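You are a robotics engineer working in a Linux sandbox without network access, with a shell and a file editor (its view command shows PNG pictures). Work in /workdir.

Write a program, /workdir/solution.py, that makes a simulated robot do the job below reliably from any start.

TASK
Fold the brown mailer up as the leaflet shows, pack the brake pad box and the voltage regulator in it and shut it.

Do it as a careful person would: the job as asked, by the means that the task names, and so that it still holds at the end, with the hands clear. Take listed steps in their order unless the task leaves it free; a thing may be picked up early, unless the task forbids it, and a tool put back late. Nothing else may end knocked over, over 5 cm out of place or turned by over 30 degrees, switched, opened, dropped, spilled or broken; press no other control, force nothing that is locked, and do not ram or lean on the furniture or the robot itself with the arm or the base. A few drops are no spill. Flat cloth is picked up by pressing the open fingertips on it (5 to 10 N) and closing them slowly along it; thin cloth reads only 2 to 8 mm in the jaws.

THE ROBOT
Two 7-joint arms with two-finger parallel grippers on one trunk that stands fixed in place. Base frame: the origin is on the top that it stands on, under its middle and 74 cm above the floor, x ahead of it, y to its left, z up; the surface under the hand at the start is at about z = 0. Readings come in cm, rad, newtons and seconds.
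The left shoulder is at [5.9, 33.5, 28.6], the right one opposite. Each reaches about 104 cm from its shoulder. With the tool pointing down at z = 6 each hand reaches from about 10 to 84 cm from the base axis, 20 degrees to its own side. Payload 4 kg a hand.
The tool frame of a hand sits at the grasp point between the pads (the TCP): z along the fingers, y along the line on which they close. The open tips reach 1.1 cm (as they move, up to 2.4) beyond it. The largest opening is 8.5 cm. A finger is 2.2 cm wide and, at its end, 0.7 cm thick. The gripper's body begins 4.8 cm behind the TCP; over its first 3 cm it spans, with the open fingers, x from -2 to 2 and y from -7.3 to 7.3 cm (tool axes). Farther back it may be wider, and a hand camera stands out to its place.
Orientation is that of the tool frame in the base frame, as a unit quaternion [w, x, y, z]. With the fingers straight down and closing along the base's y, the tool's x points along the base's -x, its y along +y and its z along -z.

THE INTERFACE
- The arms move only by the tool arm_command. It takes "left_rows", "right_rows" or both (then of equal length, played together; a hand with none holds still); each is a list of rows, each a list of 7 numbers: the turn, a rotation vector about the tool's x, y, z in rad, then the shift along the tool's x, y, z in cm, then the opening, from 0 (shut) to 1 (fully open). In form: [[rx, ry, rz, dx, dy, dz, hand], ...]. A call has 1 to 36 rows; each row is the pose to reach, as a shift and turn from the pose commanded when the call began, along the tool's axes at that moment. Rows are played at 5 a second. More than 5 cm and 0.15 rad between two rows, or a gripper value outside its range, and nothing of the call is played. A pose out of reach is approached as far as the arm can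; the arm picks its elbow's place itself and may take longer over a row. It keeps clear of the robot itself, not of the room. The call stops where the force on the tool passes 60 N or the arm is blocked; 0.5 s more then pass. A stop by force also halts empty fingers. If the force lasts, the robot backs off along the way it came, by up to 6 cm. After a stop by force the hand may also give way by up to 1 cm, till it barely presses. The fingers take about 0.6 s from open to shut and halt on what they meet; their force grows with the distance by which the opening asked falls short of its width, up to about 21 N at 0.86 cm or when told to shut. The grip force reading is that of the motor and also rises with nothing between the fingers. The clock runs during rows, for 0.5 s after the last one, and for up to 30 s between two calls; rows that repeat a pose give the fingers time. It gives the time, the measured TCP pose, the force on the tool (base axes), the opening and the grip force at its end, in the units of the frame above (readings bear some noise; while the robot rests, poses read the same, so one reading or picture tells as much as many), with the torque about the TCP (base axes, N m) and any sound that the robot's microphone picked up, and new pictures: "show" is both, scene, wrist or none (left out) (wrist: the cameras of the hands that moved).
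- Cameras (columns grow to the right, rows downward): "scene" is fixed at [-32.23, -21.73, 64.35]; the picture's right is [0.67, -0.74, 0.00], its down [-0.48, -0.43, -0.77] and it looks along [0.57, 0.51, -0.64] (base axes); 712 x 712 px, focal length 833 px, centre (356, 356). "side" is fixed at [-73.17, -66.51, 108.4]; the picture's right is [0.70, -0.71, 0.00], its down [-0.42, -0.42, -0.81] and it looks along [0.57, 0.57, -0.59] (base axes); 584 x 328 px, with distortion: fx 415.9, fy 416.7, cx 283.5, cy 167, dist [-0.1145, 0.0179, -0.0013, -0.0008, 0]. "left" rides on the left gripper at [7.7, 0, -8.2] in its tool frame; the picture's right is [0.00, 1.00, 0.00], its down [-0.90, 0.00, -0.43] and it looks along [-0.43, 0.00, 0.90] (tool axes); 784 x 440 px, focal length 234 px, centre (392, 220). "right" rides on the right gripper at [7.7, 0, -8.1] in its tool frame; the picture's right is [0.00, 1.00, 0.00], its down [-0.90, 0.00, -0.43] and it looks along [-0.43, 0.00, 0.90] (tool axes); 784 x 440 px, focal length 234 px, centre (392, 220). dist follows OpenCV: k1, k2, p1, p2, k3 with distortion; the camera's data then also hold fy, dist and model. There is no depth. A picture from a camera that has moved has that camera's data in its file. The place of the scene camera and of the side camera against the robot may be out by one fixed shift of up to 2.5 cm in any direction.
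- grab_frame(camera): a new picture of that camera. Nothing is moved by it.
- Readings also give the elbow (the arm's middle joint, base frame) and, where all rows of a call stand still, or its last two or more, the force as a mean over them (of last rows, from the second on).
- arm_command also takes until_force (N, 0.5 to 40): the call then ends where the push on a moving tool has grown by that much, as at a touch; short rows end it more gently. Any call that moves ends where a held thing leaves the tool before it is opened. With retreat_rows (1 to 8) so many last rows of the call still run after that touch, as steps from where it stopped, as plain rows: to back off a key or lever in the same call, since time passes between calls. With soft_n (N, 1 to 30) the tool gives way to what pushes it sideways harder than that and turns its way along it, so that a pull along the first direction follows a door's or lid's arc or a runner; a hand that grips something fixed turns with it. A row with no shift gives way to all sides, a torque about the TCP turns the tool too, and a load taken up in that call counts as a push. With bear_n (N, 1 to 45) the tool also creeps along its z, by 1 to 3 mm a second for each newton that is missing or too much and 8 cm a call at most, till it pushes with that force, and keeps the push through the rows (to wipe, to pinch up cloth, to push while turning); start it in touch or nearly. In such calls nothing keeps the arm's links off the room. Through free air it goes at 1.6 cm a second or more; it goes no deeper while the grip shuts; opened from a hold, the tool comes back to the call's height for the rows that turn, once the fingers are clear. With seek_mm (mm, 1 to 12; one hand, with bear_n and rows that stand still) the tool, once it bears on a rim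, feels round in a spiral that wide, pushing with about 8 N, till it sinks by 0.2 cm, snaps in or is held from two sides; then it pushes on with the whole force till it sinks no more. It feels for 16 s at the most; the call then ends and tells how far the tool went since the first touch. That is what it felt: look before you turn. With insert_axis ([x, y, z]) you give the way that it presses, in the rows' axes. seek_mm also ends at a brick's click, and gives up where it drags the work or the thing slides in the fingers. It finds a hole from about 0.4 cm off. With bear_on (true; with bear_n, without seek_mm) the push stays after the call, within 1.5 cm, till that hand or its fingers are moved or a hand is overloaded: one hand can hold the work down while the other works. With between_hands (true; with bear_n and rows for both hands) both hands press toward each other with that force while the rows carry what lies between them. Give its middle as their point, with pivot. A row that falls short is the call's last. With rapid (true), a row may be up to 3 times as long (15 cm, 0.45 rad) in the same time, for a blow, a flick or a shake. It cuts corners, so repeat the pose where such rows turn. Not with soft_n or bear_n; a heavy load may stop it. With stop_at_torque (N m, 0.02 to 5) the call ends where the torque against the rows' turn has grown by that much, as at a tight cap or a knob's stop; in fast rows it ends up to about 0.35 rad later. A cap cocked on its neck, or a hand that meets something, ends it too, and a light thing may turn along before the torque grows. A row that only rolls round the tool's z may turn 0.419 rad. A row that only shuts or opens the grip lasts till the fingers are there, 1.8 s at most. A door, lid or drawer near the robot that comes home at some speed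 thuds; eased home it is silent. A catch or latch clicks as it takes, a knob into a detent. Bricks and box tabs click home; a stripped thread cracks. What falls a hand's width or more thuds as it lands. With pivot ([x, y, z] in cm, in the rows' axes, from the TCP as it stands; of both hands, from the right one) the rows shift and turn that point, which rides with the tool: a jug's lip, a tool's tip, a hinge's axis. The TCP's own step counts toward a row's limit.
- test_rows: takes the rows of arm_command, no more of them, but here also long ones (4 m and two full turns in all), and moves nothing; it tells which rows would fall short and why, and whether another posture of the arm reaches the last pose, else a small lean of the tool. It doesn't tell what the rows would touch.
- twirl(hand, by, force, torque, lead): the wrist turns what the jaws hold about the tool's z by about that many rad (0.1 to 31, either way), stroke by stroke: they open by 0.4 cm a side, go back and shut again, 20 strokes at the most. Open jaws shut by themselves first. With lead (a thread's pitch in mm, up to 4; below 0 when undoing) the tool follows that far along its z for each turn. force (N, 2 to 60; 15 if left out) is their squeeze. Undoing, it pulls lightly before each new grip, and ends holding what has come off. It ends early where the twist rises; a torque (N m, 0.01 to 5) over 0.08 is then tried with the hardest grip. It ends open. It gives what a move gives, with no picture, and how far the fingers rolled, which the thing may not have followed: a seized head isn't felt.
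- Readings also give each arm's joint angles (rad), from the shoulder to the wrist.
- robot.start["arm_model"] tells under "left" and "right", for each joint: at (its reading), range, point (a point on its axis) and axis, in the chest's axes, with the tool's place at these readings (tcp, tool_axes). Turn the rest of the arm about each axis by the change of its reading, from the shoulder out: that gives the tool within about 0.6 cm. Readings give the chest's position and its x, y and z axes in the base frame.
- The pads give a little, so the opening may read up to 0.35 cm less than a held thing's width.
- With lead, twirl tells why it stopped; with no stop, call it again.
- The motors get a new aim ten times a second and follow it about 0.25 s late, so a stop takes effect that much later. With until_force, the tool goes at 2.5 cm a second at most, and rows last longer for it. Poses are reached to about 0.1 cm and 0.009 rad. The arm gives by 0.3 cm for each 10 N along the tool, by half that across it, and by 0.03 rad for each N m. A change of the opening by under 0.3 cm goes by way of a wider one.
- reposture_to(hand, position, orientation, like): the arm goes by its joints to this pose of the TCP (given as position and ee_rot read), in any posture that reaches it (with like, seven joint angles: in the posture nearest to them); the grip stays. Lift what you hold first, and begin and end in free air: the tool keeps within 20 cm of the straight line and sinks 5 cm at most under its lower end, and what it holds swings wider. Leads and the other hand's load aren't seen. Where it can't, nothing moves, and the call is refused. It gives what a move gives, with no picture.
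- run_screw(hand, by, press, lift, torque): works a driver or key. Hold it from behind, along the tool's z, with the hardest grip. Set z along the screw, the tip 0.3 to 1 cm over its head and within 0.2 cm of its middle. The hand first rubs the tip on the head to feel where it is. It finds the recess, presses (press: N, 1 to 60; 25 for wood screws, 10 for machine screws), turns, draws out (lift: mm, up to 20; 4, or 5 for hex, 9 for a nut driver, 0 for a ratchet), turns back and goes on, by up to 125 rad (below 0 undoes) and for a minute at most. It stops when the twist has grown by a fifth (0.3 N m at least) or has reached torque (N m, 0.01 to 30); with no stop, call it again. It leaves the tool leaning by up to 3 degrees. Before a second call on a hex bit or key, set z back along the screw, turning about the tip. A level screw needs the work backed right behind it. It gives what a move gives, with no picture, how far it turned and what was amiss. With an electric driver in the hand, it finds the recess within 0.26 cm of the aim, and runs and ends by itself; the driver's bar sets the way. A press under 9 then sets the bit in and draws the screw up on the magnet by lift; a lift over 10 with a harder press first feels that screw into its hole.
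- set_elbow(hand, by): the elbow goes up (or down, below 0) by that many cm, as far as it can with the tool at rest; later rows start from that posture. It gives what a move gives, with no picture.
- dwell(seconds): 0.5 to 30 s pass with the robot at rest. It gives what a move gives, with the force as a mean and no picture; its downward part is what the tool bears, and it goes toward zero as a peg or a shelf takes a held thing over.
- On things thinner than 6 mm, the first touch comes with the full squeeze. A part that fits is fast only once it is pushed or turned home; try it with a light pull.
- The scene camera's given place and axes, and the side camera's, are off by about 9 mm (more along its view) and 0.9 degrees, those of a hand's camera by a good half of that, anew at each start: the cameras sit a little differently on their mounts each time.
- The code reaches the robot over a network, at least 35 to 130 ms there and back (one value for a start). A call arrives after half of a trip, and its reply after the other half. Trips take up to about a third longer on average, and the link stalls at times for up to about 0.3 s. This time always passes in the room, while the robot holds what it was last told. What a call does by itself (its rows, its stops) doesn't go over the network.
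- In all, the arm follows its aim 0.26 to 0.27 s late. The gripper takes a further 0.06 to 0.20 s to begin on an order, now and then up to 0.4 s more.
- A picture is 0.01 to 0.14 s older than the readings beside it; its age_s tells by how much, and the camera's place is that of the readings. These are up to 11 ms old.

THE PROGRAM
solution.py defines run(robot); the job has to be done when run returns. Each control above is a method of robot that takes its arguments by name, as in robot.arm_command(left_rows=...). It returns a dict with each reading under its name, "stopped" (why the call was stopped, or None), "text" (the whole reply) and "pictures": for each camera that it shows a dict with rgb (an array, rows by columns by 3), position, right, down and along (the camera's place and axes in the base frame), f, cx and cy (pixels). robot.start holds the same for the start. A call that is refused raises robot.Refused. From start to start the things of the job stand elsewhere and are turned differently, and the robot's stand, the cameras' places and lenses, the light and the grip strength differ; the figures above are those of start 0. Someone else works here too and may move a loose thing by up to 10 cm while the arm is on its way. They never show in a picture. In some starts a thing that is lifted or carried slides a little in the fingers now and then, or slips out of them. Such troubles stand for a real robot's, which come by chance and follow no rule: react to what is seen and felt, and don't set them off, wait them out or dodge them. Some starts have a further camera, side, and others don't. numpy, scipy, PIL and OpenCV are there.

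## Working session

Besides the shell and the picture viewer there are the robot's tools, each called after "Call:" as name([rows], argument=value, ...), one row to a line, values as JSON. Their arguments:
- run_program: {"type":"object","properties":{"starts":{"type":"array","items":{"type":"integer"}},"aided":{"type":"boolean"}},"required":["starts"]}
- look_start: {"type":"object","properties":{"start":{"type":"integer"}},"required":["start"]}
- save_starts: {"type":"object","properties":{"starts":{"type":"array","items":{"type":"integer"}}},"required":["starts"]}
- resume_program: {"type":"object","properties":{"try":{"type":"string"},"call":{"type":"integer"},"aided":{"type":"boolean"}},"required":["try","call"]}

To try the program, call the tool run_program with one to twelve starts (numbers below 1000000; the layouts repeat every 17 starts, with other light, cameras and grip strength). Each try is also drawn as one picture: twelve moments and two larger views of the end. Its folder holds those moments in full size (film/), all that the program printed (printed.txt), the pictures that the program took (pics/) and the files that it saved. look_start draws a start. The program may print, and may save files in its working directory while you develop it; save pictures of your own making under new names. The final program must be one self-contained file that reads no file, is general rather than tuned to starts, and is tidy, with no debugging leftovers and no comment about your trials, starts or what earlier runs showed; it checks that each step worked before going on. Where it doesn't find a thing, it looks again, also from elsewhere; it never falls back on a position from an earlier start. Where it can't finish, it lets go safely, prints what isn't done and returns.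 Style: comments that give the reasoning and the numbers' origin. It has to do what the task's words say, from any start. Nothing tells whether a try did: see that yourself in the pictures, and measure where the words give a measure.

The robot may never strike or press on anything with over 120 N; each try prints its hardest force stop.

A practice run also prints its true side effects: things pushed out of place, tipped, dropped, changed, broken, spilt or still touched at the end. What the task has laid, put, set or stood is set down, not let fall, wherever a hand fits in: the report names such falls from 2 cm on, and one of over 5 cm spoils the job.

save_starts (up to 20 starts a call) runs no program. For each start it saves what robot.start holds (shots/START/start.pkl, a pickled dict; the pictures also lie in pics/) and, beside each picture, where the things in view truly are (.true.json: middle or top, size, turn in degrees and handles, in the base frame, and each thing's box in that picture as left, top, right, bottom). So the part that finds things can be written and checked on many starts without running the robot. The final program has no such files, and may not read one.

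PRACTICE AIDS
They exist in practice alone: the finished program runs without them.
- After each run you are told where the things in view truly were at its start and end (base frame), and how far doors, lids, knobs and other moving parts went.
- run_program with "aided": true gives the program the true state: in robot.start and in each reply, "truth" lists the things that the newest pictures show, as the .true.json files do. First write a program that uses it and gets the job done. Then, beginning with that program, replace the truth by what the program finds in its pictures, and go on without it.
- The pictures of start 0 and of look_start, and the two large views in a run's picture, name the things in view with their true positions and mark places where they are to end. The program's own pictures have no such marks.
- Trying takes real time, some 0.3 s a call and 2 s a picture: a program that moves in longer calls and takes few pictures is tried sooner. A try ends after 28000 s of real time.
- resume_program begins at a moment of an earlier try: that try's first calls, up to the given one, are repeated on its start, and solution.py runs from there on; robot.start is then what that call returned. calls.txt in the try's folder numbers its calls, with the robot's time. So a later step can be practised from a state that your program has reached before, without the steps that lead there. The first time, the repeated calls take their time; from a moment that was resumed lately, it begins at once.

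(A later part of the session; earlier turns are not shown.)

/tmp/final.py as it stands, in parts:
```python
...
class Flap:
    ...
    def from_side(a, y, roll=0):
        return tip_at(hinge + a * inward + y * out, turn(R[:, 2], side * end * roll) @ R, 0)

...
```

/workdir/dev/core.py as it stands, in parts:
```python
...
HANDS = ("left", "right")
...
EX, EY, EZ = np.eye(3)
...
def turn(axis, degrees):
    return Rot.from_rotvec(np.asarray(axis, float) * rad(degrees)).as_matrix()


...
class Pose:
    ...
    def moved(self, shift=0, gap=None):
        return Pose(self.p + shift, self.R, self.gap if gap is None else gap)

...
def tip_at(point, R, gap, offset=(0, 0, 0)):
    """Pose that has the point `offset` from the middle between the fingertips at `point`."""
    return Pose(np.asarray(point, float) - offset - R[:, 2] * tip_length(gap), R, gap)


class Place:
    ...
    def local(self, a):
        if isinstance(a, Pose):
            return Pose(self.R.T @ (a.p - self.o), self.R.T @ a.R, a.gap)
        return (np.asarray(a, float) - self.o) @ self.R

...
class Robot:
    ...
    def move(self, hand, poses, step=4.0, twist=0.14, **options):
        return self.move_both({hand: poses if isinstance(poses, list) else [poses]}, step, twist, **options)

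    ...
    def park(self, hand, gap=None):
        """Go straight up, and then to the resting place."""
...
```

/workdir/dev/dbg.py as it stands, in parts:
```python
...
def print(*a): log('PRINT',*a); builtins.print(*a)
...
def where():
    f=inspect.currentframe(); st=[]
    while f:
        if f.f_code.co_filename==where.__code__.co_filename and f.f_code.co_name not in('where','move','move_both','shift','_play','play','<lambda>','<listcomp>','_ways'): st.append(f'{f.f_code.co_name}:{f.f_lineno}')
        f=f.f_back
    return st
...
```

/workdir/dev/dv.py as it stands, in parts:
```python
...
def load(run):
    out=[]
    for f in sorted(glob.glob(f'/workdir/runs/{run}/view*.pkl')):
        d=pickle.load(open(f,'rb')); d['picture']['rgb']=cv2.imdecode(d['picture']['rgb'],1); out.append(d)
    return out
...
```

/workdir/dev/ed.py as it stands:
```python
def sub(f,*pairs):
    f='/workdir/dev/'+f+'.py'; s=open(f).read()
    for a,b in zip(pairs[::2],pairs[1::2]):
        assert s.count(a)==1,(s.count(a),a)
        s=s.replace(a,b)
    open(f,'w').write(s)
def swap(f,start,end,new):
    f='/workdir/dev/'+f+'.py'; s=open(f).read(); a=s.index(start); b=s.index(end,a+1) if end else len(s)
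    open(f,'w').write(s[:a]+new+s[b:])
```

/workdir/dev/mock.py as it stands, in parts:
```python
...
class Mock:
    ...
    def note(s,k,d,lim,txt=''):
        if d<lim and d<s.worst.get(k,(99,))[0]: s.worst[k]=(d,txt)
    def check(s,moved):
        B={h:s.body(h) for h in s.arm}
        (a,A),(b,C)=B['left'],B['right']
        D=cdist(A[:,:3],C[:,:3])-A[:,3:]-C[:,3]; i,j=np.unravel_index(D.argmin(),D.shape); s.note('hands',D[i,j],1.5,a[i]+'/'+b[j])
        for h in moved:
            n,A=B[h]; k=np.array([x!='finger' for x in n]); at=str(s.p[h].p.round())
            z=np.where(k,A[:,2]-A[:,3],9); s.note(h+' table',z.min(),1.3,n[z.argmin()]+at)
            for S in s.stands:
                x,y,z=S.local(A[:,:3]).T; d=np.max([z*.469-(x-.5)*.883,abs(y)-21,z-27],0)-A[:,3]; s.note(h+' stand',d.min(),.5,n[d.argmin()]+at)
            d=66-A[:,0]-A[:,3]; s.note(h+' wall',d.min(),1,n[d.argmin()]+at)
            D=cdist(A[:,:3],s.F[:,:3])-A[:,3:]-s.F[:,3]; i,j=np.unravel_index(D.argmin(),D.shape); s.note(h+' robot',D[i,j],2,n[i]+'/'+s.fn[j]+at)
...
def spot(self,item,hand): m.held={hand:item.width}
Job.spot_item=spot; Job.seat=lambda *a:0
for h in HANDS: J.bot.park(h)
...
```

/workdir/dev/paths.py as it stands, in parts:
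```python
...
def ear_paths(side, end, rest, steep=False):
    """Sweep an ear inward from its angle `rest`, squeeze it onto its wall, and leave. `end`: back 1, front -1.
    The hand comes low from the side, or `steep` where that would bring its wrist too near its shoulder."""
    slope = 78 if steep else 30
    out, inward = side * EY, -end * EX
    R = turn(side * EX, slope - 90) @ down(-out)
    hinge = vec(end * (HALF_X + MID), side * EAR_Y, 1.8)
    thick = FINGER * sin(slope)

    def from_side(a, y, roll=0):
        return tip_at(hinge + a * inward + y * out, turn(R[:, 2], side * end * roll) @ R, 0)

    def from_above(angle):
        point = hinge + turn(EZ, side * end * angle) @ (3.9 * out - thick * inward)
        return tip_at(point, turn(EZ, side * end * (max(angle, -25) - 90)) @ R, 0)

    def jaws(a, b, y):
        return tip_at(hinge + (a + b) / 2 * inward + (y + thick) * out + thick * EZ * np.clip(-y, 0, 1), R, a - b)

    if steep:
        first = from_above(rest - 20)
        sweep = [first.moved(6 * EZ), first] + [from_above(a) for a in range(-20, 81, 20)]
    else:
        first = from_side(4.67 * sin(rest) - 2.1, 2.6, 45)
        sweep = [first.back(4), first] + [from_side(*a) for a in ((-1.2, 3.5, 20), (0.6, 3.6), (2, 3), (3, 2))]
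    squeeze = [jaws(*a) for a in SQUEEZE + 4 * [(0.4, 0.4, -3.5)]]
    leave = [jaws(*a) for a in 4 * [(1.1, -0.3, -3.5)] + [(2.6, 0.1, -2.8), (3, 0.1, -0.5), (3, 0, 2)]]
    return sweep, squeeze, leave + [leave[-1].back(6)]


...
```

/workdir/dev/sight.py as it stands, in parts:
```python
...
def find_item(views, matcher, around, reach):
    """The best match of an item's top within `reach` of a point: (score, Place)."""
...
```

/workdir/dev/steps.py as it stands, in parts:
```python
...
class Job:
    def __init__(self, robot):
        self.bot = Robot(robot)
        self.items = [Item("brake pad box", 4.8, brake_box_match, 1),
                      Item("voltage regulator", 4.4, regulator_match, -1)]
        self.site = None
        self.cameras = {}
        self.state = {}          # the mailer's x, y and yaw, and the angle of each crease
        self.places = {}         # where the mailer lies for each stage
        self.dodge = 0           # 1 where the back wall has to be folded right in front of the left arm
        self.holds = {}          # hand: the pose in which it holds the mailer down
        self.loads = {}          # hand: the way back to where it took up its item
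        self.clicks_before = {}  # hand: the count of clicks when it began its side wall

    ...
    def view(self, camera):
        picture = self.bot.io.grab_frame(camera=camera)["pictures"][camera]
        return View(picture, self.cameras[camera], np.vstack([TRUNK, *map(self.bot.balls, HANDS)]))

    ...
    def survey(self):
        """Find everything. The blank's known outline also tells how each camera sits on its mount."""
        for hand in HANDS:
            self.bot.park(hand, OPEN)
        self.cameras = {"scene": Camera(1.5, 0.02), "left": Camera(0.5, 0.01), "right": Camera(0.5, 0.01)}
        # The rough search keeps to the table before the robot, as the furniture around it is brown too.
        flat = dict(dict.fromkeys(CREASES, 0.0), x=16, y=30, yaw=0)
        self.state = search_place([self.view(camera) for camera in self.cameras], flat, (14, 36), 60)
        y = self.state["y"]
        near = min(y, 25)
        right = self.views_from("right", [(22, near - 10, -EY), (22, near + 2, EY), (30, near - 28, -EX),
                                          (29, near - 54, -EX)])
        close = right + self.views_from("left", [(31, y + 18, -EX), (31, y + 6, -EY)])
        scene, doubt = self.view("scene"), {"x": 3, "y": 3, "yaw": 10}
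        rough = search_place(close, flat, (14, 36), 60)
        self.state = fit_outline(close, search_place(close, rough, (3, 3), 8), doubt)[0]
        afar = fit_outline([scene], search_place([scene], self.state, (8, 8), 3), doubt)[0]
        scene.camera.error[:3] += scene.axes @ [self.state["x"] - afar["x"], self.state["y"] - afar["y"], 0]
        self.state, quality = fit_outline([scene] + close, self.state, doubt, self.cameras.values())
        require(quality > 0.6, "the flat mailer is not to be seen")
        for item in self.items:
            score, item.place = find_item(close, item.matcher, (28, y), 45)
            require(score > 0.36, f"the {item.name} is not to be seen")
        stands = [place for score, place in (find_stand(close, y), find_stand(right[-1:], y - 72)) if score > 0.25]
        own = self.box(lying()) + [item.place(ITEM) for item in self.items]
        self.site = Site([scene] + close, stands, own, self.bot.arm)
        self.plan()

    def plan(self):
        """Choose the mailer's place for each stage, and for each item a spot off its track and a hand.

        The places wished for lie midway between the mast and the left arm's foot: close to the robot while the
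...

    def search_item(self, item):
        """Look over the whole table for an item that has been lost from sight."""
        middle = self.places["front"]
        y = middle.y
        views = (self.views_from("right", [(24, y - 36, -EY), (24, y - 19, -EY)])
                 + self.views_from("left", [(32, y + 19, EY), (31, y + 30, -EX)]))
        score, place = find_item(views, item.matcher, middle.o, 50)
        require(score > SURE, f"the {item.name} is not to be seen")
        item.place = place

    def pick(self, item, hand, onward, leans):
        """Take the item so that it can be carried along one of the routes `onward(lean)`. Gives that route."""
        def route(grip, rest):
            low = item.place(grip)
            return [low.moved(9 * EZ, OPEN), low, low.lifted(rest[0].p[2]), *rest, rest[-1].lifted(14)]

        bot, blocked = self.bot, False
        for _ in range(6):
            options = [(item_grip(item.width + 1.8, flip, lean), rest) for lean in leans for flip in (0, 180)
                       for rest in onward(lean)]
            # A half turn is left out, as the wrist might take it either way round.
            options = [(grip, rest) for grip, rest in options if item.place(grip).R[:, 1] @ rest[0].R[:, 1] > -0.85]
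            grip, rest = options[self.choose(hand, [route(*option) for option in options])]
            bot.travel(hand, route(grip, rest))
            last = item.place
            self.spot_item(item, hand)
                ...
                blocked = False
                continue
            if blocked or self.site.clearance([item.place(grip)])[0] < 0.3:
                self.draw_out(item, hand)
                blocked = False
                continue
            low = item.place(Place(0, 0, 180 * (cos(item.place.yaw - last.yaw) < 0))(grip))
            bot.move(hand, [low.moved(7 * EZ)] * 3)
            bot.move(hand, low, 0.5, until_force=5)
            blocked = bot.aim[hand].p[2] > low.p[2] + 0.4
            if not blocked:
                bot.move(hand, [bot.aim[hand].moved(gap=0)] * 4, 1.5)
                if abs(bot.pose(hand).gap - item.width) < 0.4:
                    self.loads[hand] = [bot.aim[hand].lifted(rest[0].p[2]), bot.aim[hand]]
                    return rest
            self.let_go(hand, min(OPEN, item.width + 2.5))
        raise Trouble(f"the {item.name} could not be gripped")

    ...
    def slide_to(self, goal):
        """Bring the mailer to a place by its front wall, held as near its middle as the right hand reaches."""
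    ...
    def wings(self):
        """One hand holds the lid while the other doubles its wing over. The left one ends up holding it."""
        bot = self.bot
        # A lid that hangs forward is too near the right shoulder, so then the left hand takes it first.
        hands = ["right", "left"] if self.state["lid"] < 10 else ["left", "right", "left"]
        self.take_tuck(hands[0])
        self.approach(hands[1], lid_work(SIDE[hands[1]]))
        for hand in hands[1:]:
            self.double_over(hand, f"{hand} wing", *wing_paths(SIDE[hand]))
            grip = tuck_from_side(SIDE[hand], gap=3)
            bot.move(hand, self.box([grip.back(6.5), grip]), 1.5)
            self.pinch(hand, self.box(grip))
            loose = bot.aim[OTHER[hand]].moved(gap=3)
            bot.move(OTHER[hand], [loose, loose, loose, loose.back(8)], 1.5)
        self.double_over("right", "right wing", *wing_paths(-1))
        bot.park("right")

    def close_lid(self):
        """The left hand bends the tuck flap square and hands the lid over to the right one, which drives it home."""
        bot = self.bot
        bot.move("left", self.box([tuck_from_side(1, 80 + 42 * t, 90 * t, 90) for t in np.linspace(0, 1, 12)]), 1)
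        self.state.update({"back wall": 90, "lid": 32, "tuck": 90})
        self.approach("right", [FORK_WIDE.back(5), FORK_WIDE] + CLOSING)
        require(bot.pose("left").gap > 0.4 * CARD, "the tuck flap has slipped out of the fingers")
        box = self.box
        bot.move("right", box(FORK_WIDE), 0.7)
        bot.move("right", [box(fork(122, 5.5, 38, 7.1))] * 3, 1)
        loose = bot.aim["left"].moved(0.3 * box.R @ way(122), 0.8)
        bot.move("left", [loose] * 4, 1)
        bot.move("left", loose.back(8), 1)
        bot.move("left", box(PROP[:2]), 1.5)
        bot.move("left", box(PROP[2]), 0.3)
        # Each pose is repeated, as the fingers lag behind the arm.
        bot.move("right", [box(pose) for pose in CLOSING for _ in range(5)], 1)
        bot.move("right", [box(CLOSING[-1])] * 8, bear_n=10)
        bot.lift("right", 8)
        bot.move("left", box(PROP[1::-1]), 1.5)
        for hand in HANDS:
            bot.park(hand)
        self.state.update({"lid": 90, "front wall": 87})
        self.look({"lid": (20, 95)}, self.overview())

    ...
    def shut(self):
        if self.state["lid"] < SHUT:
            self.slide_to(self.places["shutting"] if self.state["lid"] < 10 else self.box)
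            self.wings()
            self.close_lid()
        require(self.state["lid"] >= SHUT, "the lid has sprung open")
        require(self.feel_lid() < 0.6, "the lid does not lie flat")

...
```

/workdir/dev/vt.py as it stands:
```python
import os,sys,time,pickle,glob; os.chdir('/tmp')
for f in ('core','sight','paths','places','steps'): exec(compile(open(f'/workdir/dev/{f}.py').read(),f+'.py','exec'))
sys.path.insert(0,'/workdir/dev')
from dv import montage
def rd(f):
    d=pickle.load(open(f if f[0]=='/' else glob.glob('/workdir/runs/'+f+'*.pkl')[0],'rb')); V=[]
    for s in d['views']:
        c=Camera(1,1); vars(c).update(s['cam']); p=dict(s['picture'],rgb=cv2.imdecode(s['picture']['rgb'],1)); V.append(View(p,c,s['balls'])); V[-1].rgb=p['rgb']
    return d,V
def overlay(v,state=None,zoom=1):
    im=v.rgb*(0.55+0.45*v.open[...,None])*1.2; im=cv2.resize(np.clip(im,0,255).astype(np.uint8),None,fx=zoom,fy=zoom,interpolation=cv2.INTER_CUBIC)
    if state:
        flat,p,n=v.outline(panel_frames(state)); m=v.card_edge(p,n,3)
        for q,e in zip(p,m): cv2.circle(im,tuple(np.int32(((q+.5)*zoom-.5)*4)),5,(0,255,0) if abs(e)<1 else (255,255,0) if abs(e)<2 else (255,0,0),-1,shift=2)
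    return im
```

```bash
cd /workdir/dev; sed -n '/^def find_item/,$p' sight.py; cat dbg.py
```

```text
def find_item(views, matcher, around, reach):
    """The best match of an item's top within `reach` of a point: (score, Place)."""
    def best(view, around, reach, yaws):
        points = grid(*((c - reach - 6, c + reach + 6) for c in around[:2]), PITCH, ITEM_HEIGHT)
        match = matcher(view, points)
        score, cell, yaw = max((score.max(), score.argmax(), yaw) for yaw in yaws for score in [match(yaw)])
        return score, Place(*points.reshape(-1, 3)[cell, :2], yaw), view

    _, place, view = max((best(v, around, reach, range(0, 360, 10)) for v in views), key=lambda found: found[0])
    return best(view, place.o, 1, place.yaw + np.arange(-7, 8))[:2]


def clutter(views, points):
    """Which points show something other than the grey table, by the views that are nearest to them."""
    weights = [v.plan(v.open, points) * (30 / np.linalg.norm(points - v.eye, axis=-1)) ** 8 for v in views]
    other = [sample(1 - v.grey * ramp(v.light, 0.25, 0.4), v.project(points)) for v in views]
    return np.sum(np.multiply(weights, other), 0) > 0.6 * np.sum(weights, 0)


def find_stand(views, y):
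    """A stand-up card like the leaflet, within 20 cm of `y`: its foot, where the table turns white for 42 cm.

    Gives (score, Place), with the Place's x pointing into the card. What no view shows counts neither way."""
    def best(yaw):
        points = Place(40, y, yaw)(grid((-14, 14), (-41, 41), 0.2, 0))
        white = np.max([v.plan(ramp(v.light, 1.1, 1.4) * v.grey, points) for v in views], 0)
        shown = np.max([v.plan(v.open, points) for v in views], 0)
        rise = mean_under(white, np.repeat([[-1 / 6], [1 / 3], [0]], [12, 3, 10], 0))
        score = mean_under(rise - 0.15 * shown, np.full((1, 210), 1 / 210))[:, 105:-105]
        return score.max(), Place(*points[:, 105:-105].reshape(-1, 3)[score.argmax(), :2], yaw)

    return max(map(best, range(-14, 15)), key=lambda found: found[0])


# ---------------------------------------------------------------- development hooks (not part of the final file)
import builtins, inspect, pickle, time as _time
_LOG=open('log.txt','w')
def log(*a): builtins.print(*a,file=_LOG,flush=True)
def print(*a): log('PRINT',*a); builtins.print(*a)
SHORT={'front wall':'F','back wall':'B','lid':'L','tuck flap':'T','left front ear':'lFe','right front ear':'rFe','left back ear':'lBe','right back ear':'rBe','left outer wall':'lO','left wall top':'lT','left inner wall':'lI','right outer wall':'rO','right wall top':'rT','right inner wall':'rI','left lid wing':'lW','right lid wing':'rW'}
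PIV={'front wall':(-5.14,0),'back wall':(5.16,0),'left outer wall':(0.02,8.82),'right outer wall':(0.02,-8.82)}
def true_state(r):
    T={t['name']:t for t in r.get('truth',[])}
    ang={v:T['brown mailer '+k]['now'] for k,v in SHORT.items() if 'brown mailer '+k in T}
    m=T.get('brown mailer')
    if not m: return None,ang,T
    c=np.array(m['centre'][:2]); z=np.exp(1j*np.radians(m['yaw']+90))*30
    for k,q in PIV.items():
        if 'brown mailer '+k in T:
            d=np.array(T['brown mailer '+k]['pivot'][:2])-c; z+=complex(*d)*complex(*q).conjugate()
    return np.array([c[0],c[1],np.degrees(np.angle(z))]),ang,T
_last={}
def truth_text(r):
    p,ang,T=true_state(r)
    if p is None: return ''
    s=f"box {p[0]:.1f} {p[1]:.1f} {p[2]:.0f}"+(f" tilt {T['brown mailer']['tilt']}" if T['brown mailer']['tilt'] else '')
    if s==_last.get('box'): s=''
    else: _last['box']=s
    for k,v in ang.items():
        if abs(v-_last.get(k,0))>=2: s+=f' {k}={v:.0f}'; _last[k]=v
    for k in ('brake pad box','voltage regulator','mailer leaflet'):
        if k in T:
            c=np.array(T[k]['centre'])
            if np.linalg.norm(c-_last.setdefault(k,c))>.45: s+=f" {k[:5]} {c} {T[k]['yaw']}"; _last[k]=c
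    return s
def where():
    f=inspect.currentframe(); st=[]
    while f:
        if f.f_code.co_filename==where.__code__.co_filename and f.f_code.co_name not in('where','move','move_both','shift','_play','play','<lambda>','<listcomp>','_ways'): st.append(f'{f.f_code.co_name}:{f.f_lineno}')
        f=f.f_back
    return st
def _play(self,paths,_f=Robot.play,**o):
    k=_f(self,paths,**o); n=self.now; s=f"{CALLS[0]} {where()[0]}"
    for h,p in paths.items():
        got=self.pose(h); e=got.p-p[-1].p; F=self.force(h); r=np.linalg.norm(rotvec(p[-1].R.T@got.R))
        s+=f" {h[0].upper()} {got.p.round(1)}"+(f" err{e.round(2)}" if np.linalg.norm(e)>.2 else '')+(f" rot{r:.2f}" if r>.025 else '')+(f" F{F.round()}" if np.linalg.norm(F)>2.2 else '')+f" w{got.gap:.2f}"
    extra=[l for l in n['text'].split('\n') if not l.startswith(('left_','right_','time','chest','left joints allow','right joints allow','stopped'))]
    st=(n['stopped'] or '')
    log(' ',re.sub(r'\.(?=[ \]])|(?<=[ \[]) +','',s),'touch' if 'as was asked' in st else 'STOP '+st[8:90] if st else '',' '.join(extra)[:260],'|',truth_text(n))
    return k
Robot.play=_play
def _ways(self,hand,poses,_f=Robot.ways):
    w=_f(self,hand,poses)
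    if w[0][0]<.1 and where()[0].startswith('travel'): log('ROOM',hand,where()[1],round(w[0][0],2))
    return w
Robot.ways=_ways
SAVED=[]; CALLS=[0]; OVERRIDE=False; FROM=None; UPTO=None; TRUTH={}
class Counted:
    def __init__(s,r): s.r=r; s.start=r.start; s.Refused=r.Refused
    def __getattr__(s,k):
        def f(**o):
            out=getattr(s.r,k)(**o); CALLS[0]+=1
            TRUTH.update({t['name']:t for t in out.get('truth',[])})
            if k=='reposture_to' and out['stopped']: log('REPOSTURE',out['stopped'][:150])
            return out
        return f
def truth(): return true_state({'truth':list(TRUTH.values())})
def _vinit(self,picture,camera,balls,_f=View.__init__):
    _f(self,picture,camera,balls); p=dict(picture); p['rgb']=cv2.imencode('.png',np.asarray(p['rgb'],np.uint8))[1]
    SAVED.append(dict(picture=p,cam=dict(vars(camera)),balls=balls))
View.__init__=_vinit
def true_dict():
    p,ang,T=truth()
    if p is None: return None
    return dict({k.replace(' flap','').replace('lid wing','wing'):ang.get(v,np.nan) for k,v in SHORT.items()},x=p[0],y=p[1],yaw=p[2])
ABBR={k.replace(' flap','').replace('lid wing','wing'):v for k,v in SHORT.items()}
def dump(kind,**more):
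    pickle.dump(dict(more,views=SAVED[:],truth=true_dict(),things=dict(TRUTH),where=where()),open(f'{kind}{CALLS[0]:04d}.pkl','wb')); SAVED.clear()
QUAL=[0]
SEEN=[]
def fit_outline(*a,_f=fit_outline):
    out=_f(*a); QUAL.append(round(float(out[1]),2)); SEEN.append(out); return out
def _look(self,ranges=(),views=None,_f=Job.look):
    before=dict(self.state); QUAL.clear(); SEEN.clear(); SAVED[:]=SAVED[-len(views):] if views else []; t0=_time.time()
    try: _f(self,ranges,views)
    finally: dump('look',state=before,ranges=dict(ranges))
    t=true_dict(); seen=max(SEEN,key=lambda a:a[1])[0]
    s=f"  {CALLS[0]} LOOK q{QUAL} {seen['x']:.1f} {seen['y']:.1f} {seen['yaw']:.0f} "+' '.join(f'{ABBR[k]}={seen[k]:.0f}' for k in ranges)
    if t:
        s+=' ERR '+' '.join(f"{seen[k]-t[k]:.2f}" for k in ('x','y','yaw'))+' '+' '.join(f'{ABBR[k]}{seen[k]-t[k]:+.0f}' for k in CREASES if abs(seen[k]-t[k])>(3 if k in ranges else 9))
    log(s)
Job.look=_look
def _spot(self,item,*a,_f=Job.spot_item):
    SAVED.clear(); before=vars(item.place)
    try: out=_f(self,item,*a)
    finally: dump('item',name=item.name,before=before)
    t=TRUTH.get(item.name); P=item.place
    log(f"  {CALLS[0]} ITEM {P.x:.1f} {P.y:.1f} {P.yaw}",f"ERR {P.local(t['centre'])[:2].round(2)} {(P.yaw-t['yaw']+90)%180-90}" if t else ''); return out
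Job.spot_item=_spot
STANDS=[]
def _sinit(self,views,stands,*a,_f=Site.__init__): STANDS[:]=stands; _f(self,views,stands,*a)
Site.__init__=_sinit
def _survey(self,_f=Job.survey):
    try: _f(self)
    finally: dump('survey')
    t=true_dict(); f=lambda P:f'({P.x:.1f} {P.y:.1f} {P.yaw:.0f})'
    log('  SURVEY',QUAL[-1],f(self.box),[round(float(self.state[k]-t[k]),2) for k in ('x','y','yaw')] if t else '','stands',*map(f,STANDS),'places',*dict.fromkeys(map(f,self.places.values())),self.dodge,*[f(i.place)+'>'+f(i.spot)+i.hand[0] for i in self.items])
Job.survey=_survey
def plain(a):
    if isinstance(a,(Pose,Place,Camera,Site,Arm)): return (type(a).__name__,plain(dict(vars(a))))
    if isinstance(a,Item): return ('Item',plain(dict(vars(a),matcher=a.matcher.__name__)))
    if isinstance(a,dict): return {k:plain(v) for k,v in a.items()}
    return [plain(v) for v in a] if isinstance(a,list) else a
def rich(a):
    if isinstance(a,tuple) and len(a)==2 and isinstance(a[0],str) and a[0] in('Pose','Place','Camera','Item','Site','Arm'):
        o=object.__new__(globals()[a[0]]); vars(o).update(rich(a[1]))
        if a[0]=='Item': o.matcher=globals()[o.matcher]
        return o
    if isinstance(a,dict): return {k:rich(v) for k,v in a.items()}
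    return [rich(v) for v in a] if isinstance(a,list) else a
def _steps(self,_f=Job.steps):
    out=_f(self)
    if FROM:
        import base64
        d=rich(pickle.loads(__import__('zlib').decompress(base64.b64decode(FROM)))); out=out[[s[0] for s in out].index(d.pop('step')):]; self.bot.aim=d.pop('aim'); CALLS[0]=d.pop('calls'); vars(self).update(d)
    return out
def _attempt(self,name,*a,_f=Job.attempt):
    pickle.dump(plain(dict({k:v for k,v in vars(self).items() if k!='bot'},aim=self.bot.aim,step=name,calls=CALLS[0])),open(f'step{CALLS[0]:04d}.pkl','wb'))
    log('STEP',CALLS[0],name,self.bot.now['time'],round(_time.time()-_T0))
    return False if UPTO and UPTO in name else _f(self,name,*a)
Job.attempt=_attempt
def _seat(self,item,*a,_f=Job.seat):
    SAVED.clear(); out=_f(self,item,*a); P=self.bot.pose(item.hand); dump('seat',name=item.name,hand=vars(P)); t=TRUTH.get(item.name)
    log(f'  {CALLS[0]} SEAT {out:.2f}',f"true {-(t['centre']-P.p)@P.R[:,0]:.2f}" if t else ''); return out
Job.seat=_seat
Job.steps=_steps; _T0=_time.time()
def run(robot,_f=run):
    import traceback
    try: _f(Counted(robot))
    except Exception: log(traceback.format_exc()); raise
    finally:
        t=true_dict(); log('END',CALLS[0],round(_time.time()-_T0),' '.join(f'{ABBR.get(k,k)}={v:.0f}' for k,v in (t or {}).items()))
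```

```bash
cd /workdir/dev; cat > /tmp/a.py <<'E'
__name__='x'; exec(open('/workdir/dev/t6.py').read())
d=pickle.load(open(glob.glob('/workdir/runs/061_start50/survey*.pkl')[0],'rb'))
for k,t in d['things'].items():
    if 'brown' not in k: print(k,t)
E
python3 /tmp/a.py; grep -h SURVEY ../runs/061*/log.txt | cut -c1-200; python3 t18.py 061_start50 061_start49 060_start42 060_start33 059_start34; grep -n "STEP" ../runs/061_start50/log.txt ../runs/061_start49/log.txt ../runs/060_start42/log.txt| cut -d: -f3-
```

```text
brake pad box {'name': 'brake pad box', 'centre': [27.3, -1.5, 0.9], 'size': [8.5, 4.8, 1.8], 'yaw': 12.0, 'tilt': 0, 'foot_top_z': [0.0, 1.8]}
voltage regulator {'name': 'voltage regulator', 'centre': [22.3, 37.2, 0.9], 'size': [6.8, 4.4, 1.8], 'yaw': -36.0, 'tilt': 0, 'foot_top_z': [0.0, 1.8]}
mailer leaflet {'name': 'mailer leaflet', 'centre': [48.5, 21.8, 13.3], 'size': [42.0, 19.3, 26.5], 'yaw': -87.0, 'tilt': 0, 'foot_top_z': [0.0, 26.5]}
red plug {'name': 'red plug', 'centre': [23.2, -16.6, 0.7], 'size': [1.3, 1.3, 4.6], 'yaw': -90.0, 'tilt': 90, 'foot_top_z': [0.0, 1.3]}
blue plug {'name': 'blue plug', 'centre': [23.2, -25.1, 0.7], 'size': [1.3, 1.3, 4.6], 'yaw': -90.0, 'tilt': 90, 'foot_top_z': [0.0, 1.3]}
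red lead {'name': 'red lead', 'centre': [11.4, -14.0, 0.3], 'corners': [[21.1, -11.4, 0.6], [3.8, -11.8, 0.2], [3.4, -15.9, 0.2], [21.1, -16.6, 0.6]], 'top_z': 0.6}
blue lead {'name': 'blue lead', 'centre': [11.5, -22.5, 0.3], 'corners': [[21.1, -19.9, 0.6], [3.5, -20.7, 0.2], [3.3, -23.9, 0.2], [21.1, -25.1, 0.6]], 'top_z': 0.6}
wiring chart {'name': 'wiring chart', 'centre': [42.4, -52.0, 13.3], 'size': [42.0, 19.3, 26.5], 'yaw': -90.0, 'tilt': 0, 'foot_top_z': [0.0, 26.5]}
  SURVEY 0.91 (16.2 53.8 5) [0.05, 0.02, -0.16] stands (43.8 43.3 -1) (33.0 -20.8 0) places (21.0 39.5 55) (32.3 34.5 5) (35.3 30.5 5) (32.3 34.5 -10) (35.3 30.5 10) (33.3 31.5 -10) (29.5 28.0 -15) (3
  SURVEY 0.91 (16.3 53.7 5) [0.1, -0.11, 0.11] stands (43.8 42.1 -1) (33.2 -21.8 0) places (20.0 36.5 50) (32.3 34.5 5) (35.3 31.5 5) (33.3 34.5 -10) (31.3 34.5 0) (33.3 32.5 -10) (30.5 27.0 -10) 1 (3
  SURVEY 0.92 (16.3 53.8 5) [0.05, 0.05, -0.16] stands (43.6 42.1 -1) (33.0 -20.8 0) places (20.0 38.5 60) (33.3 35.5 0) (36.3 29.5 0) (32.3 35.5 -10) (34.3 33.5 10) (33.3 32.5 -10) (29.5 28.0 -15) (3
  SURVEY 0.97 (10.1 15.6 8) [-0.08, -0.16, 0.03] stands (39.1 13.8 -1) places (11.0 17.5 0) (28.3 17.5 0) (24.5 19.0 0) 0 (23.8 -5.0 343)>(34.3 -21.5 0)r (20.4 39.5 277)>(34.3 -12.5 0)r
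  SURVEY 0.98 (8.2 15.8 14) [-0.03, -0.03, -0.25] stands (39.3 20.8 3) places (11.0 17.5 0) (28.3 17.5 0) (24.5 19.0 0) 0 (27.1 -1.4 192)>(34.3 -21.5 0)r (21.8 37.1 323)>(34.3 -11.5 0)r
  SURVEY 0.98 (7.4 16.1 15) [-0.06, 0.06, -0.03] stands (40.5 19.2 2) (33.0 -46.4 0) places (11.0 17.5 0) (28.3 17.5 0) (24.5 19.0 0) 0 (31.5 4.5 188)>(32.3 -20.5 0)r (25.8 46.1 345)>(34.3 -11.5 0)r
  SURVEY 0.98 (14.2 12.9 11) [0.02, 0.06, -0.02] stands (42.4 20.6 0) (33.0 -52.2 0) places (11.0 17.5 0) (28.3 17.5 0) (24.5 19.0 0) 0 (28.9 -4.2 334)>(34.3 -21.5 0)r (32.8 38.6 150)>(34.3 -11.5 0)r
  SURVEY 0.86 (16.3 53.8 5) [0.09, 0.01, -0.06] stands (43.9 43.5 -1) (33.2 -21.2 0) places (20.0 36.5 50) (32.3 35.5 5) (36.3 29.5 5) (33.3 34.5 -10) (31.3 34.5 0) (33.3 32.5 -10) (30.5 27.0 -10) (30
  SURVEY 0.98 (14.2 16.4 -19) [0.14, -0.06, 0.28] stands (44.5 6.7 4) (33.4 -52.8 0) places (11.0 17.5 0) (28.3 17.5 0) (24.5 19.0 0) 0 (20.6 -4.5 253)>(34.3 -21.5 0)r (40.2 38.4 48)>(34.3 -11.5 0)r
  SURVEY 0.99 (9.9 16.7 -2) [0.16, 0.02, 0.22] stands (42.3 15.0 5) (33.4 -46.6 0) places (11.0 17.5 0) (28.3 17.5 0) (24.5 19.0 0) 0 (33.4 -3.4 345)>(32.3 -20.5 0)r (19.6 43.5 132)>(34.3 -11.5 0)r
  SURVEY 0.97 (10.0 16.8 27) [0.17, -0.1, 0.15] stands (42.5 18.8 9) (33.4 -52.2 0) places (11.0 17.5 0) (28.3 17.5 0) (24.5 19.0 0) 0 (32.0 -1.0 265)>(34.3 -21.5 0)r (30.1 38.2 308)>(34.3 -11.5 0)r
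  SURVEY 0.95 (11.4 16.6 -23) [-0.08, -0.08, 0.1] stands (40.2 12.6 4) (33.0 -52.6 0) places (11.0 17.5 0) (28.3 17.5 0) (24.5 19.0 0) 0 (28.5 -4.2 209)>(34.3 -21.5 0)r (33.8 35.8 82)>(34.3 -11.5 0)r
061_start50 0-125 [-0.2 -0.8] 200-279 [ 0.2 -5. ]
061_start49 200-211 [-0.6 -0.2] 211-224 [0.2 2.6]
060_start42 0-123 [-1.   0.8] 129-137 [-1.   0.2] 183-188 [-1.   0.8] 197-276 [-1.  -1.8] 418-436 [-0.2 -1.8]
060_start33 116-122 [-0.4  0.6] 216-228 [ 0. -3.]
059_start34 0-066 [0.2 0.8] 238-250 [ 0.2 -0.6]
STEP 0 look at the table 0.0 0
STEP 24 set the brake pad box aside 60.0 264
STEP 34 set the voltage regulator aside 119.1 345
STEP 48 fold up the back wall 172.1 432
STEP 125 fold up the front wall 338.8 810
STEP 159 fold in the right front ear 411.8 944
STEP 194 fold in the right back ear 496.0 1108
STEP 206 fold in the left front ear 538.9 1207
STEP 228 fold in the left back ear 607.5 1329
STEP 239 roll over the left side wall 644.4 1406
STEP 271 roll over the right side wall 736.9 1597
STEP 314 pack the brake pad box 857.9 1829
STEP 350 pack the voltage regulator 943.7 1955
STEP 369 shut the lid 976.9 2012
STEP 0 look at the table 0.0 0
STEP 24 set the brake pad box aside 60.6 220
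STEP 34 set the voltage regulator aside 118.8 295
STEP 48 fold up the back wall 184.5 413
STEP 135 fold up the front wall 367.0 841
STEP 170 fold in the right front ear 439.9 977
STEP 205 fold in the right back ear 523.6 1149
STEP 216 fold in the left front ear 566.0 1249
STEP 239 fold in the left back ear 633.7 1380
STEP 251 roll over the left side wall 671.2 1461
STEP 282 roll over the right side wall 760.0 1659
STEP 323 pack the brake pad box 880.0 1894
STEP 359 pack the voltage regulator 965.2 2018
STEP 378 shut the lid 998.1 2079
STEP 0 look at the table 0.0 0
STEP 24 set the brake pad box aside 54.2 259
STEP 34 set the voltage regulator aside 111.0 311
STEP 48 fold up the back wall 170.5 381
STEP 123 fold up the front wall 333.4 684
STEP 157 fold in the right front ear 405.4 811
STEP 167 fold in the right back ear 449.2 904
STEP 202 fold in the left front ear 534.1 1051
STEP 224 fold in the left back ear 600.0 1170
STEP 235 roll over the left side wall 636.7 1254
STEP 268 roll over the right side wall 728.3 1412
STEP 312 pack the brake pad box 853.2 1633
STEP 383 pack the voltage regulator 1021.6 1816
STEP 402 shut the lid 1053.0 1864
```

```bash
cd /workdir/dev; sed -n 1,75p sight.py
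```

```text
# ---------------------------------------------------------------------------------------------------------------
# The mailer. Its own frame has the origin under the middle of its floor, x toward the lid and y to the left.
# All sizes are measured on the flat blank, in cm.

CARD = 0.3                         # its thickness
MID = CARD / 2                     # the height of the creases' axes
HALF_X, HALF_Y = 5.15, 8.82        # the floor
WALL, LID, TUCK = 6.3, 9.96, 5.65  # the panels' lengths from their creases
EAR_Y, WING_Y = 8.48, 7.7          # the creases of the small flaps on the walls (ears) and on the lid (wings)
SIDE_FLAP = 12.98                  # outer wall, wall top and inner wall together
SIDE = {"left": 1, "right": -1}


def cut_pattern():
    """The panels as (name, parent, outline). The crease to the parent runs from the last corner to the first."""
    def whole(half):
        return [(x, -y) for x, y in half] + half[::-1]

    def across(half):
        return half + [(-x, y) for x, y in half[::-1]]

    top, rim = HALF_X + WALL, HALF_X + WALL + LID
    ear = [(11.2, EAR_Y), (11.1, 10.7), (9.65, 13.18), (5.45, 13.18), (5.45, EAR_Y)]
    wing = [(20.75, WING_Y), (18.85, 13.04), (16, 13.04), (14.2, 11.8), (12.7, 10.25), (12, 8.9), (11.75, WING_Y)]
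    panels = [("floor", None, whole([(-HALF_X, HALF_Y), (HALF_X, HALF_Y)])),
              ("front wall", "floor", whole([(-HALF_X, EAR_Y), (-top, EAR_Y), (-top, 1.1), (-10.5, 0.5)])),
              ("back wall", "floor", whole([(HALF_X, EAR_Y), (top, EAR_Y)])),
              ("lid", "back wall", whole([(top, WING_Y), (rim, WING_Y)])),
              ("tuck", "lid", whole([(rim, 7.2), (25.35, 7.2), (26.45, 6.6), (rim + TUCK, 5.45)]))]
    for name, side in SIDE.items():
        for part, parent, outline in (("front ear", "front wall", [(-x, y) for x, y in ear]),
                                      ("back ear", "back wall", ear),
                                      ("outer wall", "floor", across([(5.3, HALF_Y), (5.3, 15.12)])),
                                      ("wall top", name + " outer wall", across([(4.85, 15.12), (4.85, 15.8)])),
                                      ("inner wall", name + " wall top", across([(4.85, 15.8), (4.55, 21.8)])),
                                      ("wing", "lid", wing)):
            panels.append((f"{name} {part}", parent, [(x, side * y) for x, y in outline]))
    return panels


class Panel:
    """One rigid piece of the blank, with points along its outline and the outward direction at each."""

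    def __init__(self, parent, outline, all_outlines):
        self.parent = parent
        self.corners = np.array([(x, y, MID) for x, y in outline])
        middle = self.corners.mean(0)
        ends = np.roll(self.corners, -1, 0)
        winding = np.sign(np.cross(self.corners - middle, ends - middle)[:, 2].sum())
        self.axis = winding * unit(self.corners[0] - self.corners[-1])
        samples = [(a + t * (b - a), winding * np.cross(unit(b - a), EZ)) for a, b in zip(self.corners, ends)
                   for t in np.linspace(0, 1, int(np.linalg.norm(b - a) / 0.6) + 2)[1:-1]]
        self.rim, self.outward = map(np.array, zip(*samples))
        self.crease = np.array([any(cv2.pointPolygonTest(np.float32(o), (x, y), False) > 0 for o in all_outlines)
                                for x, y, _ in self.rim + 0.02 * self.outward])
        self.within = (self.rim + 0.3 * (middle - self.rim))[::4]


PANELS = {name: Panel(parent, outline, [p[2] for p in cut_pattern()]) for name, parent, outline in cut_pattern()}
CREASES = list(PANELS)[1:]


def panel_frames(state):
    """Where each panel is, as (turn, shift) from the flat blank. `state` has x, y, yaw and an angle per crease."""
    frames = {"floor": (turn(EZ, state["yaw"]), vec(state["x"], state["y"], 0))}
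    for name, panel in PANELS.items():
        if panel.parent:
            R, t = frames[panel.parent]
            turned = R @ turn(panel.axis, state[name])
            frames[name] = turned, t + (R - turned) @ panel.corners[0]
    return frames
```

```bash
cd /workdir/dev; python3 - <<'E'
s=open('mock.py').read()
s=s.replace("""            d=66-A[:,0]""","""            d=np.where(A[:,2]-A[:,3]<26.5,40-(A[:,0]+(A[:,3]-A[:,2]*.469)/.883),9); s.note(h+' NEED',d.min(),3,n[d.argmin()]+str(A[d.argmin(),:3].round()))
            d=66-A[:,0]""")
open('mock.py','w').write(s)
E
time python3 mock.py 061_start52 | grep 'NEED\|^--\|^(' | sed 's/|.*\(left\|right\) NEED/| \1 NEED/' | cut -c1-170
```

```text
(14 13 11) {'lifting': '(11 18 0)', 'doubling': '(28 18 0)', 'front': '(28 18 0)', 'right ears': '(28 18 0)', 'left ears': '(28 18 0)', 'left wall': '(28 18 0)', 'right w
-- set the brake pad box aside
-- set the voltage regulator aside
21 set_down:231<set_aside:250 | left NEED 2.06 camera[ 43. -12.  13.]
22 set_down:232<set_aside:250 | left NEED 0.94 camera[ 43. -12.  11.]
23 let_go:358<set_down:235<set_aside:250 | left NEED 0.94 camera[ 43. -12.  11.]
-- fold up the back wall
43 catch_edge:409<<genexpr>:444<raise_flap:444 | left NEED 1.71 link[40. 18.  4.]
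44 catch_edge:410<<genexpr>:444<raise_flap:444 | left NEED 1.13 link[40. 18.  3.]
45 catch_edge:414<<genexpr>:444<raise_flap:444 | left NEED 1.15 link[40. 18.  3.]
52 catch_edge:409<<genexpr>:444<raise_flap:444 | left NEED 1.71 link[40. 18.  4.]
53 catch_edge:410<<genexpr>:444<raise_flap:444 | left NEED 1.13 link[40. 18.  3.]
54 catch_edge:414<<genexpr>:444<raise_flap:444 | left NEED 1.14 link[40. 18.  3.]
61 catch_edge:409<<genexpr>:444<raise_flap:444 | left NEED 1.71 link[40. 18.  4.]
62 catch_edge:410<<genexpr>:444<raise_flap:444 | left NEED 1.13 link[40. 18.  3.]
63 catch_edge:414<<genexpr>:444<raise_flap:444 | left NEED 1.20 link[40. 18.  3.]
70 catch_edge:409<<genexpr>:444<raise_flap:444 | left NEED 1.71 link[40. 18.  4.]
71 catch_edge:410<<genexpr>:444<raise_flap:444 | left NEED 1.13 link[40. 18.  3.]
72 catch_edge:414<<genexpr>:444<raise_flap:444 | left NEED 1.12 link[40. 18.  3.]
79 catch_edge:409<<genexpr>:444<raise_flap:444 | left NEED 1.71 link[40. 18.  4.]
80 catch_edge:410<<genexpr>:444<raise_flap:444 | left NEED 1.13 link[40. 18.  3.]
81 catch_edge:414<<genexpr>:444<raise_flap:444 | left NEED 1.23 link[40. 18.  3.]
88 catch_edge:409<<genexpr>:444<raise_flap:444 | left NEED 1.71 link[40. 18.  4.]
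89 catch_edge:410<<genexpr>:444<raise_flap:444 | left NEED 1.13 link[40. 18.  3.]
90 catch_edge:414<<genexpr>:444<raise_flap:444 | left NEED 1.15 link[40. 18.  3.]
106 back_wall:508 | left NEED 0.98 link[42. 18.  8.]
118 travel:391<back_wall:536 | right NEED 2.62 camera[44. -6. 17.]
120 back_wall:538 | right NEED 0.55 camera[44. 16. 12.]
121 back_wall:540 | right NEED 0.71 camera[44. 16. 12.]
122 back_wall:540 | right NEED 1.30 camera[43. 16. 12.]; left IK 0.11 [ 1.  -0.1 -0.1  2.5  0.3  0.6  0.2][21. 18. 17.]
123 back_wall:540 | right NEED 1.74 camera[41. 16.  9.]
124 back_wall:540 | right NEED 1.41 camera[41. 16.  8.]
125 back_wall:540 | right NEED 1.28 camera[41. 16.  8.]
126 back_wall:541 | right NEED 0.39 camera[44. 16. 12.]
127 back_wall:543 | right NEED 0.98 camera[44. 16. 14.]
-- fold up the front wall
-- fold in the right front ear
-- fold in the right back ear
213 double_over:573<ear:589 | right NEED -0.17 block[42. -4.  5.]; right stand 0.44 forearm[38.  2.  4.]; right table 1.11 link[38.  4.  3.]
-- fold in the left front ear
-- fold in the left back ear
239 double_over:573<ear:589 | left NEED -0.17 block[42. 39.  5.]; left table 1.11 link[38. 31.  3.]
-- roll over the left side wall
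302 raise_flap:451<side_wall:604 | left NEED 2.68 link[39. 40.  4.]; left table 1.21 link[32. 37.  2.]
-- roll over the right side wall
382 raise_flap:451<side_wall:604 | right NEED 2.68 link[39. -5.  4.]; right table 1.21 link[32. -2.  2.]
-- pack the brake pad box
-- pack the voltage regulator
-- shut the lid
real	0m28.336s
user	0m28.310s
sys	0m0.221s
```

```bash
cd /workdir/dev; cat > /tmp/e.py <<'E'
from ed import *
sub('paths',
'''    def from_side(a, y, roll=0):
        return tip_at(hinge + a * inward + y * out, turn(R[:, 2], side * end * roll) @ R, 0)
''',
'''    def from_side(a, y, shy=0.0):
        """Far behind the ear the hand is `shy` (0 to 1) of what stands there: it rolls, swings inward and rises."""
        turned = turn(EZ, side * end * 12 * shy) @ turn(R[:, 2], side * end * 40 * shy) @ R
        return tip_at(hinge + a * inward + y * out + 1.8 * shy * EZ, turned, 0)
''',
'''2.6, 45)''','''2.6, 1)''',
'''(-1.2, 3.5, 20)''','''(-1.2, 3.5, 0.45)''')
sub('steps',
'''        bot, blocked = self.bot, False
        for _ in range(6):''',
'''        bot, blocked, doubted = self.bot, False, False
        for _ in range(8):''',
'''            bot.move(hand, low, 0.5, until_force=5)
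            blocked = bot.aim[hand].p[2] > low.p[2] + 0.4
            if not blocked:
''',
'''            free = bot.move(hand, [low.moved(2 * EZ)] * 3, 0.5, until_force=5)
            # The item may have been moved meanwhile. The fingers hide much of it, so a second doubt is overruled.
            doubted = not doubted and not self.still_below(item, hand)
            if free and not doubted:
                bot.move(hand, low, 0.1, until_force=3)
            arrived = bot.aim[hand].p[2] < low.p[2] + 0.4
            blocked = not arrived and not doubted
            if arrived:
''',
'''    def search_item(self, item):''',
'''    def still_below(self, item, hand):
        """Whether the item lies where the open fingers, which are just above it, will pass it on both sides."""
        score, place = find_item([self.view(hand)], item.matcher, item.place.o, 1)
        return score > 0.2 and all(abs(item.place.local(place.o)[:2]) < [1.6, 0.7])

    def search_item(self, item):''',
'''        self.plan()

''','''        self.plan()
        for hand in HANDS:
            self.bot.park(hand)

''',
'''        self.holds = {}          # hand''','''        self.lid_bent = False    # after a try to shut them, lid and tuck flap hang forward
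        self.holds = {}          # hand''',
'''["right", "left"] if self.state["lid"] < 10 else ["left", "right", "left"]''','''["left", "right", "left"] if self.lid_bent else ["right", "left"]''',
'''        # A lid that hangs forward is''','''        # A flap that hangs forward is''',
'''drives it home."""
        bot = self.bot
''','''drives it home."""
        bot, self.lid_bent = self.bot, True
''',
'''            self.slide_to(self.places["shutting"] if self.state["lid"] < 10 else self.box)
''','''            if not self.lid_bent:
                self.slide_to(self.places["shutting"])
''')
sub('mock','Job.seat=lambda *a:0','Job.seat=lambda *a:0; Job.still_below=lambda *a:True')
E
PYTHONPATH=. python3 /tmp/e.py; sed -i 's/d.min(),3,n\[d.argmin()\]+str(A/d.min(),float(__import__("os").environ.get("NEED",-99)),n[d.argmin()]+str(A/' mock.py
NEED=4 python3 mock.py 061_start52 | sed -n '/right front ear/,/left side wall/p' | cut -c1-200 &
python3 mock.py 061_start49 | grep -v 'catch_edge\|lift_edge' | cut -c1-220 > /tmp/m49; wait; cat /tmp/m49
```

```text
-- fold in the right front ear
208 double_over:587<ear:602 | hands 1.22 vision/camera
209 double_over:589<ear:602 | hands 1.22 vision/camera
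-- fold in the right back ear
215 double_over:586<ear:602 | right NEED 2.81 finger[39.  6.  4.]
216 double_over:587<ear:602 | right NEED 3.02 link[39.  0.  6.]
217 double_over:589<ear:602 | right NEED 3.47 link[39.  4.  6.]
-- fold in the left front ear
-- fold in the left back ear
241 double_over:586<ear:602 | left NEED 2.81 finger[39. 29.  4.]
242 double_over:587<ear:602 | left NEED 3.02 link[39. 35.  6.]
243 double_over:589<ear:602 | left NEED 3.47 link[39. 31.  6.]
245 park:350<ear:603 | left IK 0.11 [-1.   0.6 -0.   1.5  2.6 -1.9 -0.5][34. 48. 32.]
-- roll over the left side wall
(10 16 8) {'lifting': '(11 18 0)', 'doubling': '(28 18 0)', 'front': '(28 18 0)', 'right ears': '(28 18 0)', 'left ears': '(28 18 0)', 'left wall': '(28 18 0)', 'right wall': '(28 18 0)', 'shutting': '(24 19 0)', 'brake 
-- set the brake pad box aside
-- set the voltage regulator aside
23 set_down:244<set_aside:263 | left IK 0.02 [-0.9  0.6 -0.4  2.5 -0.3  0.4  2.6][23. 32.  6.]; left stand 0.13 forearm[ 35. -12.   4.]
24 set_down:245<set_aside:263 | left stand 0.13 forearm[ 35. -12.   2.]
25 let_go:371<set_down:248<set_aside:263 | left stand 0.08 forearm[ 37. -12.   5.]
-- fold up the back wall
100 raise_flap:462<catch_tuck:471<back_wall:518 | hands -0.62 link/block
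101 catch_tuck:474<back_wall:518 | hands -0.74 link/block
102 catch_tuck:477<back_wall:518 | hands -0.31 link/block
108 back_wall:521 | left stand 0.10 link[35. 18.  5.]
122 back_wall:551 | right stand -0.32 camera[32. 16.  7.]
123 back_wall:553 | right stand -0.17 camera[32. 16.  7.]
124 back_wall:553 | right stand 0.34 camera[31. 16.  7.]; left IK 0.10 [ 1.  -0.1 -0.1  2.5  0.3  0.6  0.2][21. 18. 17.]
125 back_wall:553 | left IK 0.11 [ 1.  -0.1 -0.1  2.5  0.4  0.6  0.2][22. 18. 17.]
126 back_wall:553 | left IK 0.11 [ 1.  -0.1 -0.1  2.5  0.4  0.6  0.2][22. 18. 17.]; right stand 0.44 camera[29. 16.  3.]
127 back_wall:553 | left IK 0.10 [ 1.  -0.  -0.1  2.5  0.4  0.6  0.2][23. 18. 16.]; right stand 0.32 camera[29. 16.  3.]
128 back_wall:554 | right stand -0.45 camera[32. 16.  7.]
129 back_wall:556 | right stand 0.06 camera[33. 16.  9.]
-- fold up the front wall
199 front_wall:574 | hands 0.87 link/link
200 front_wall:576 | hands -1.59 link/link
201 front_wall:577 | hands -1.59 link/link
202 front_wall:578 | hands 1.37 vision/link
-- fold in the right front ear
208 double_over:587<ear:602 | hands 1.22 vision/camera
209 double_over:589<ear:602 | hands 1.22 vision/camera
-- fold in the right back ear
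-- fold in the left front ear
-- fold in the left back ear
245 park:350<ear:603 | left IK 0.11 [-1.   0.6 -0.   1.5  2.6 -1.9 -0.5][34. 48. 32.]
-- roll over the left side wall
246 park:350<travel:388<approach:327 | left IK 0.12 [-1.   0.6 -0.1  1.5  2.6 -1.9 -0.6][34. 48. 32.]
304 raise_flap:464<side_wall:617 | left table 1.21 link[32. 37.  2.]
-- roll over the right side wall
324 bear:339<hold:349<side_wall:609 | left IK 0.12 [ 0.   0.5 -0.2  2.5 -0.5  0.2 -1.3][28. 23.  3.]
325 bear:341<hold:349<side_wall:609 | left IK 0.12 [ 0.   0.5 -0.2  2.5 -0.5  0.2 -1.3][28. 23.  3.]
384 raise_flap:464<side_wall:617 | right table 1.21 link[32. -2.  2.]
-- pack the brake pad box
-- pack the voltage regulator
-- shut the lid
455 park:350<wings:673<shut:715 | right IK 0.10 [ 0.1  1.   0.   2.5  1.5 -1.6  0.2][30. -1. 22.]
456 close_lid:678<shut:716 | left robot 0.72 camera/base[22. 26. 15.]
463 close_lid:686<shut:716 | left robot 1.18 camera/base[21. 26. 13.]
464 close_lid:687<shut:716 | left robot 1.48 camera/base[21. 27. 13.]
466 close_lid:689<shut:716 | hands 1.24 link/link
467 close_lid:691<shut:716 | hands 1.28 link/link; right robot 1.65 forearm/mast[22. 19.  9.]
473 park:350<close_lid:696<shut:716 | left IK 0.10 [-0.8  0.5  0.   1.4  2.7 -1.9  1.1][34. 48. 32.]
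474 park:350<close_lid:696<shut:716 | right IK -0.09 [ 1.3  0.1  0.7  1.7  3.1 -1.3  0.4][ 33. -10.  32.]
475 park:350<travel:388<views_from:61 | right IK -0.68 [ 1.2  0.1  0.5  1.7  3.1 -1.3  0.4][ 33. -10.  32.]
480 park:350<travel:388<views_from:61 | left IK 0.11 [-0.9  0.5  0.   1.4  2.7 -1.9  1.1][34. 48. 32.]
calls 492 time 1382
```

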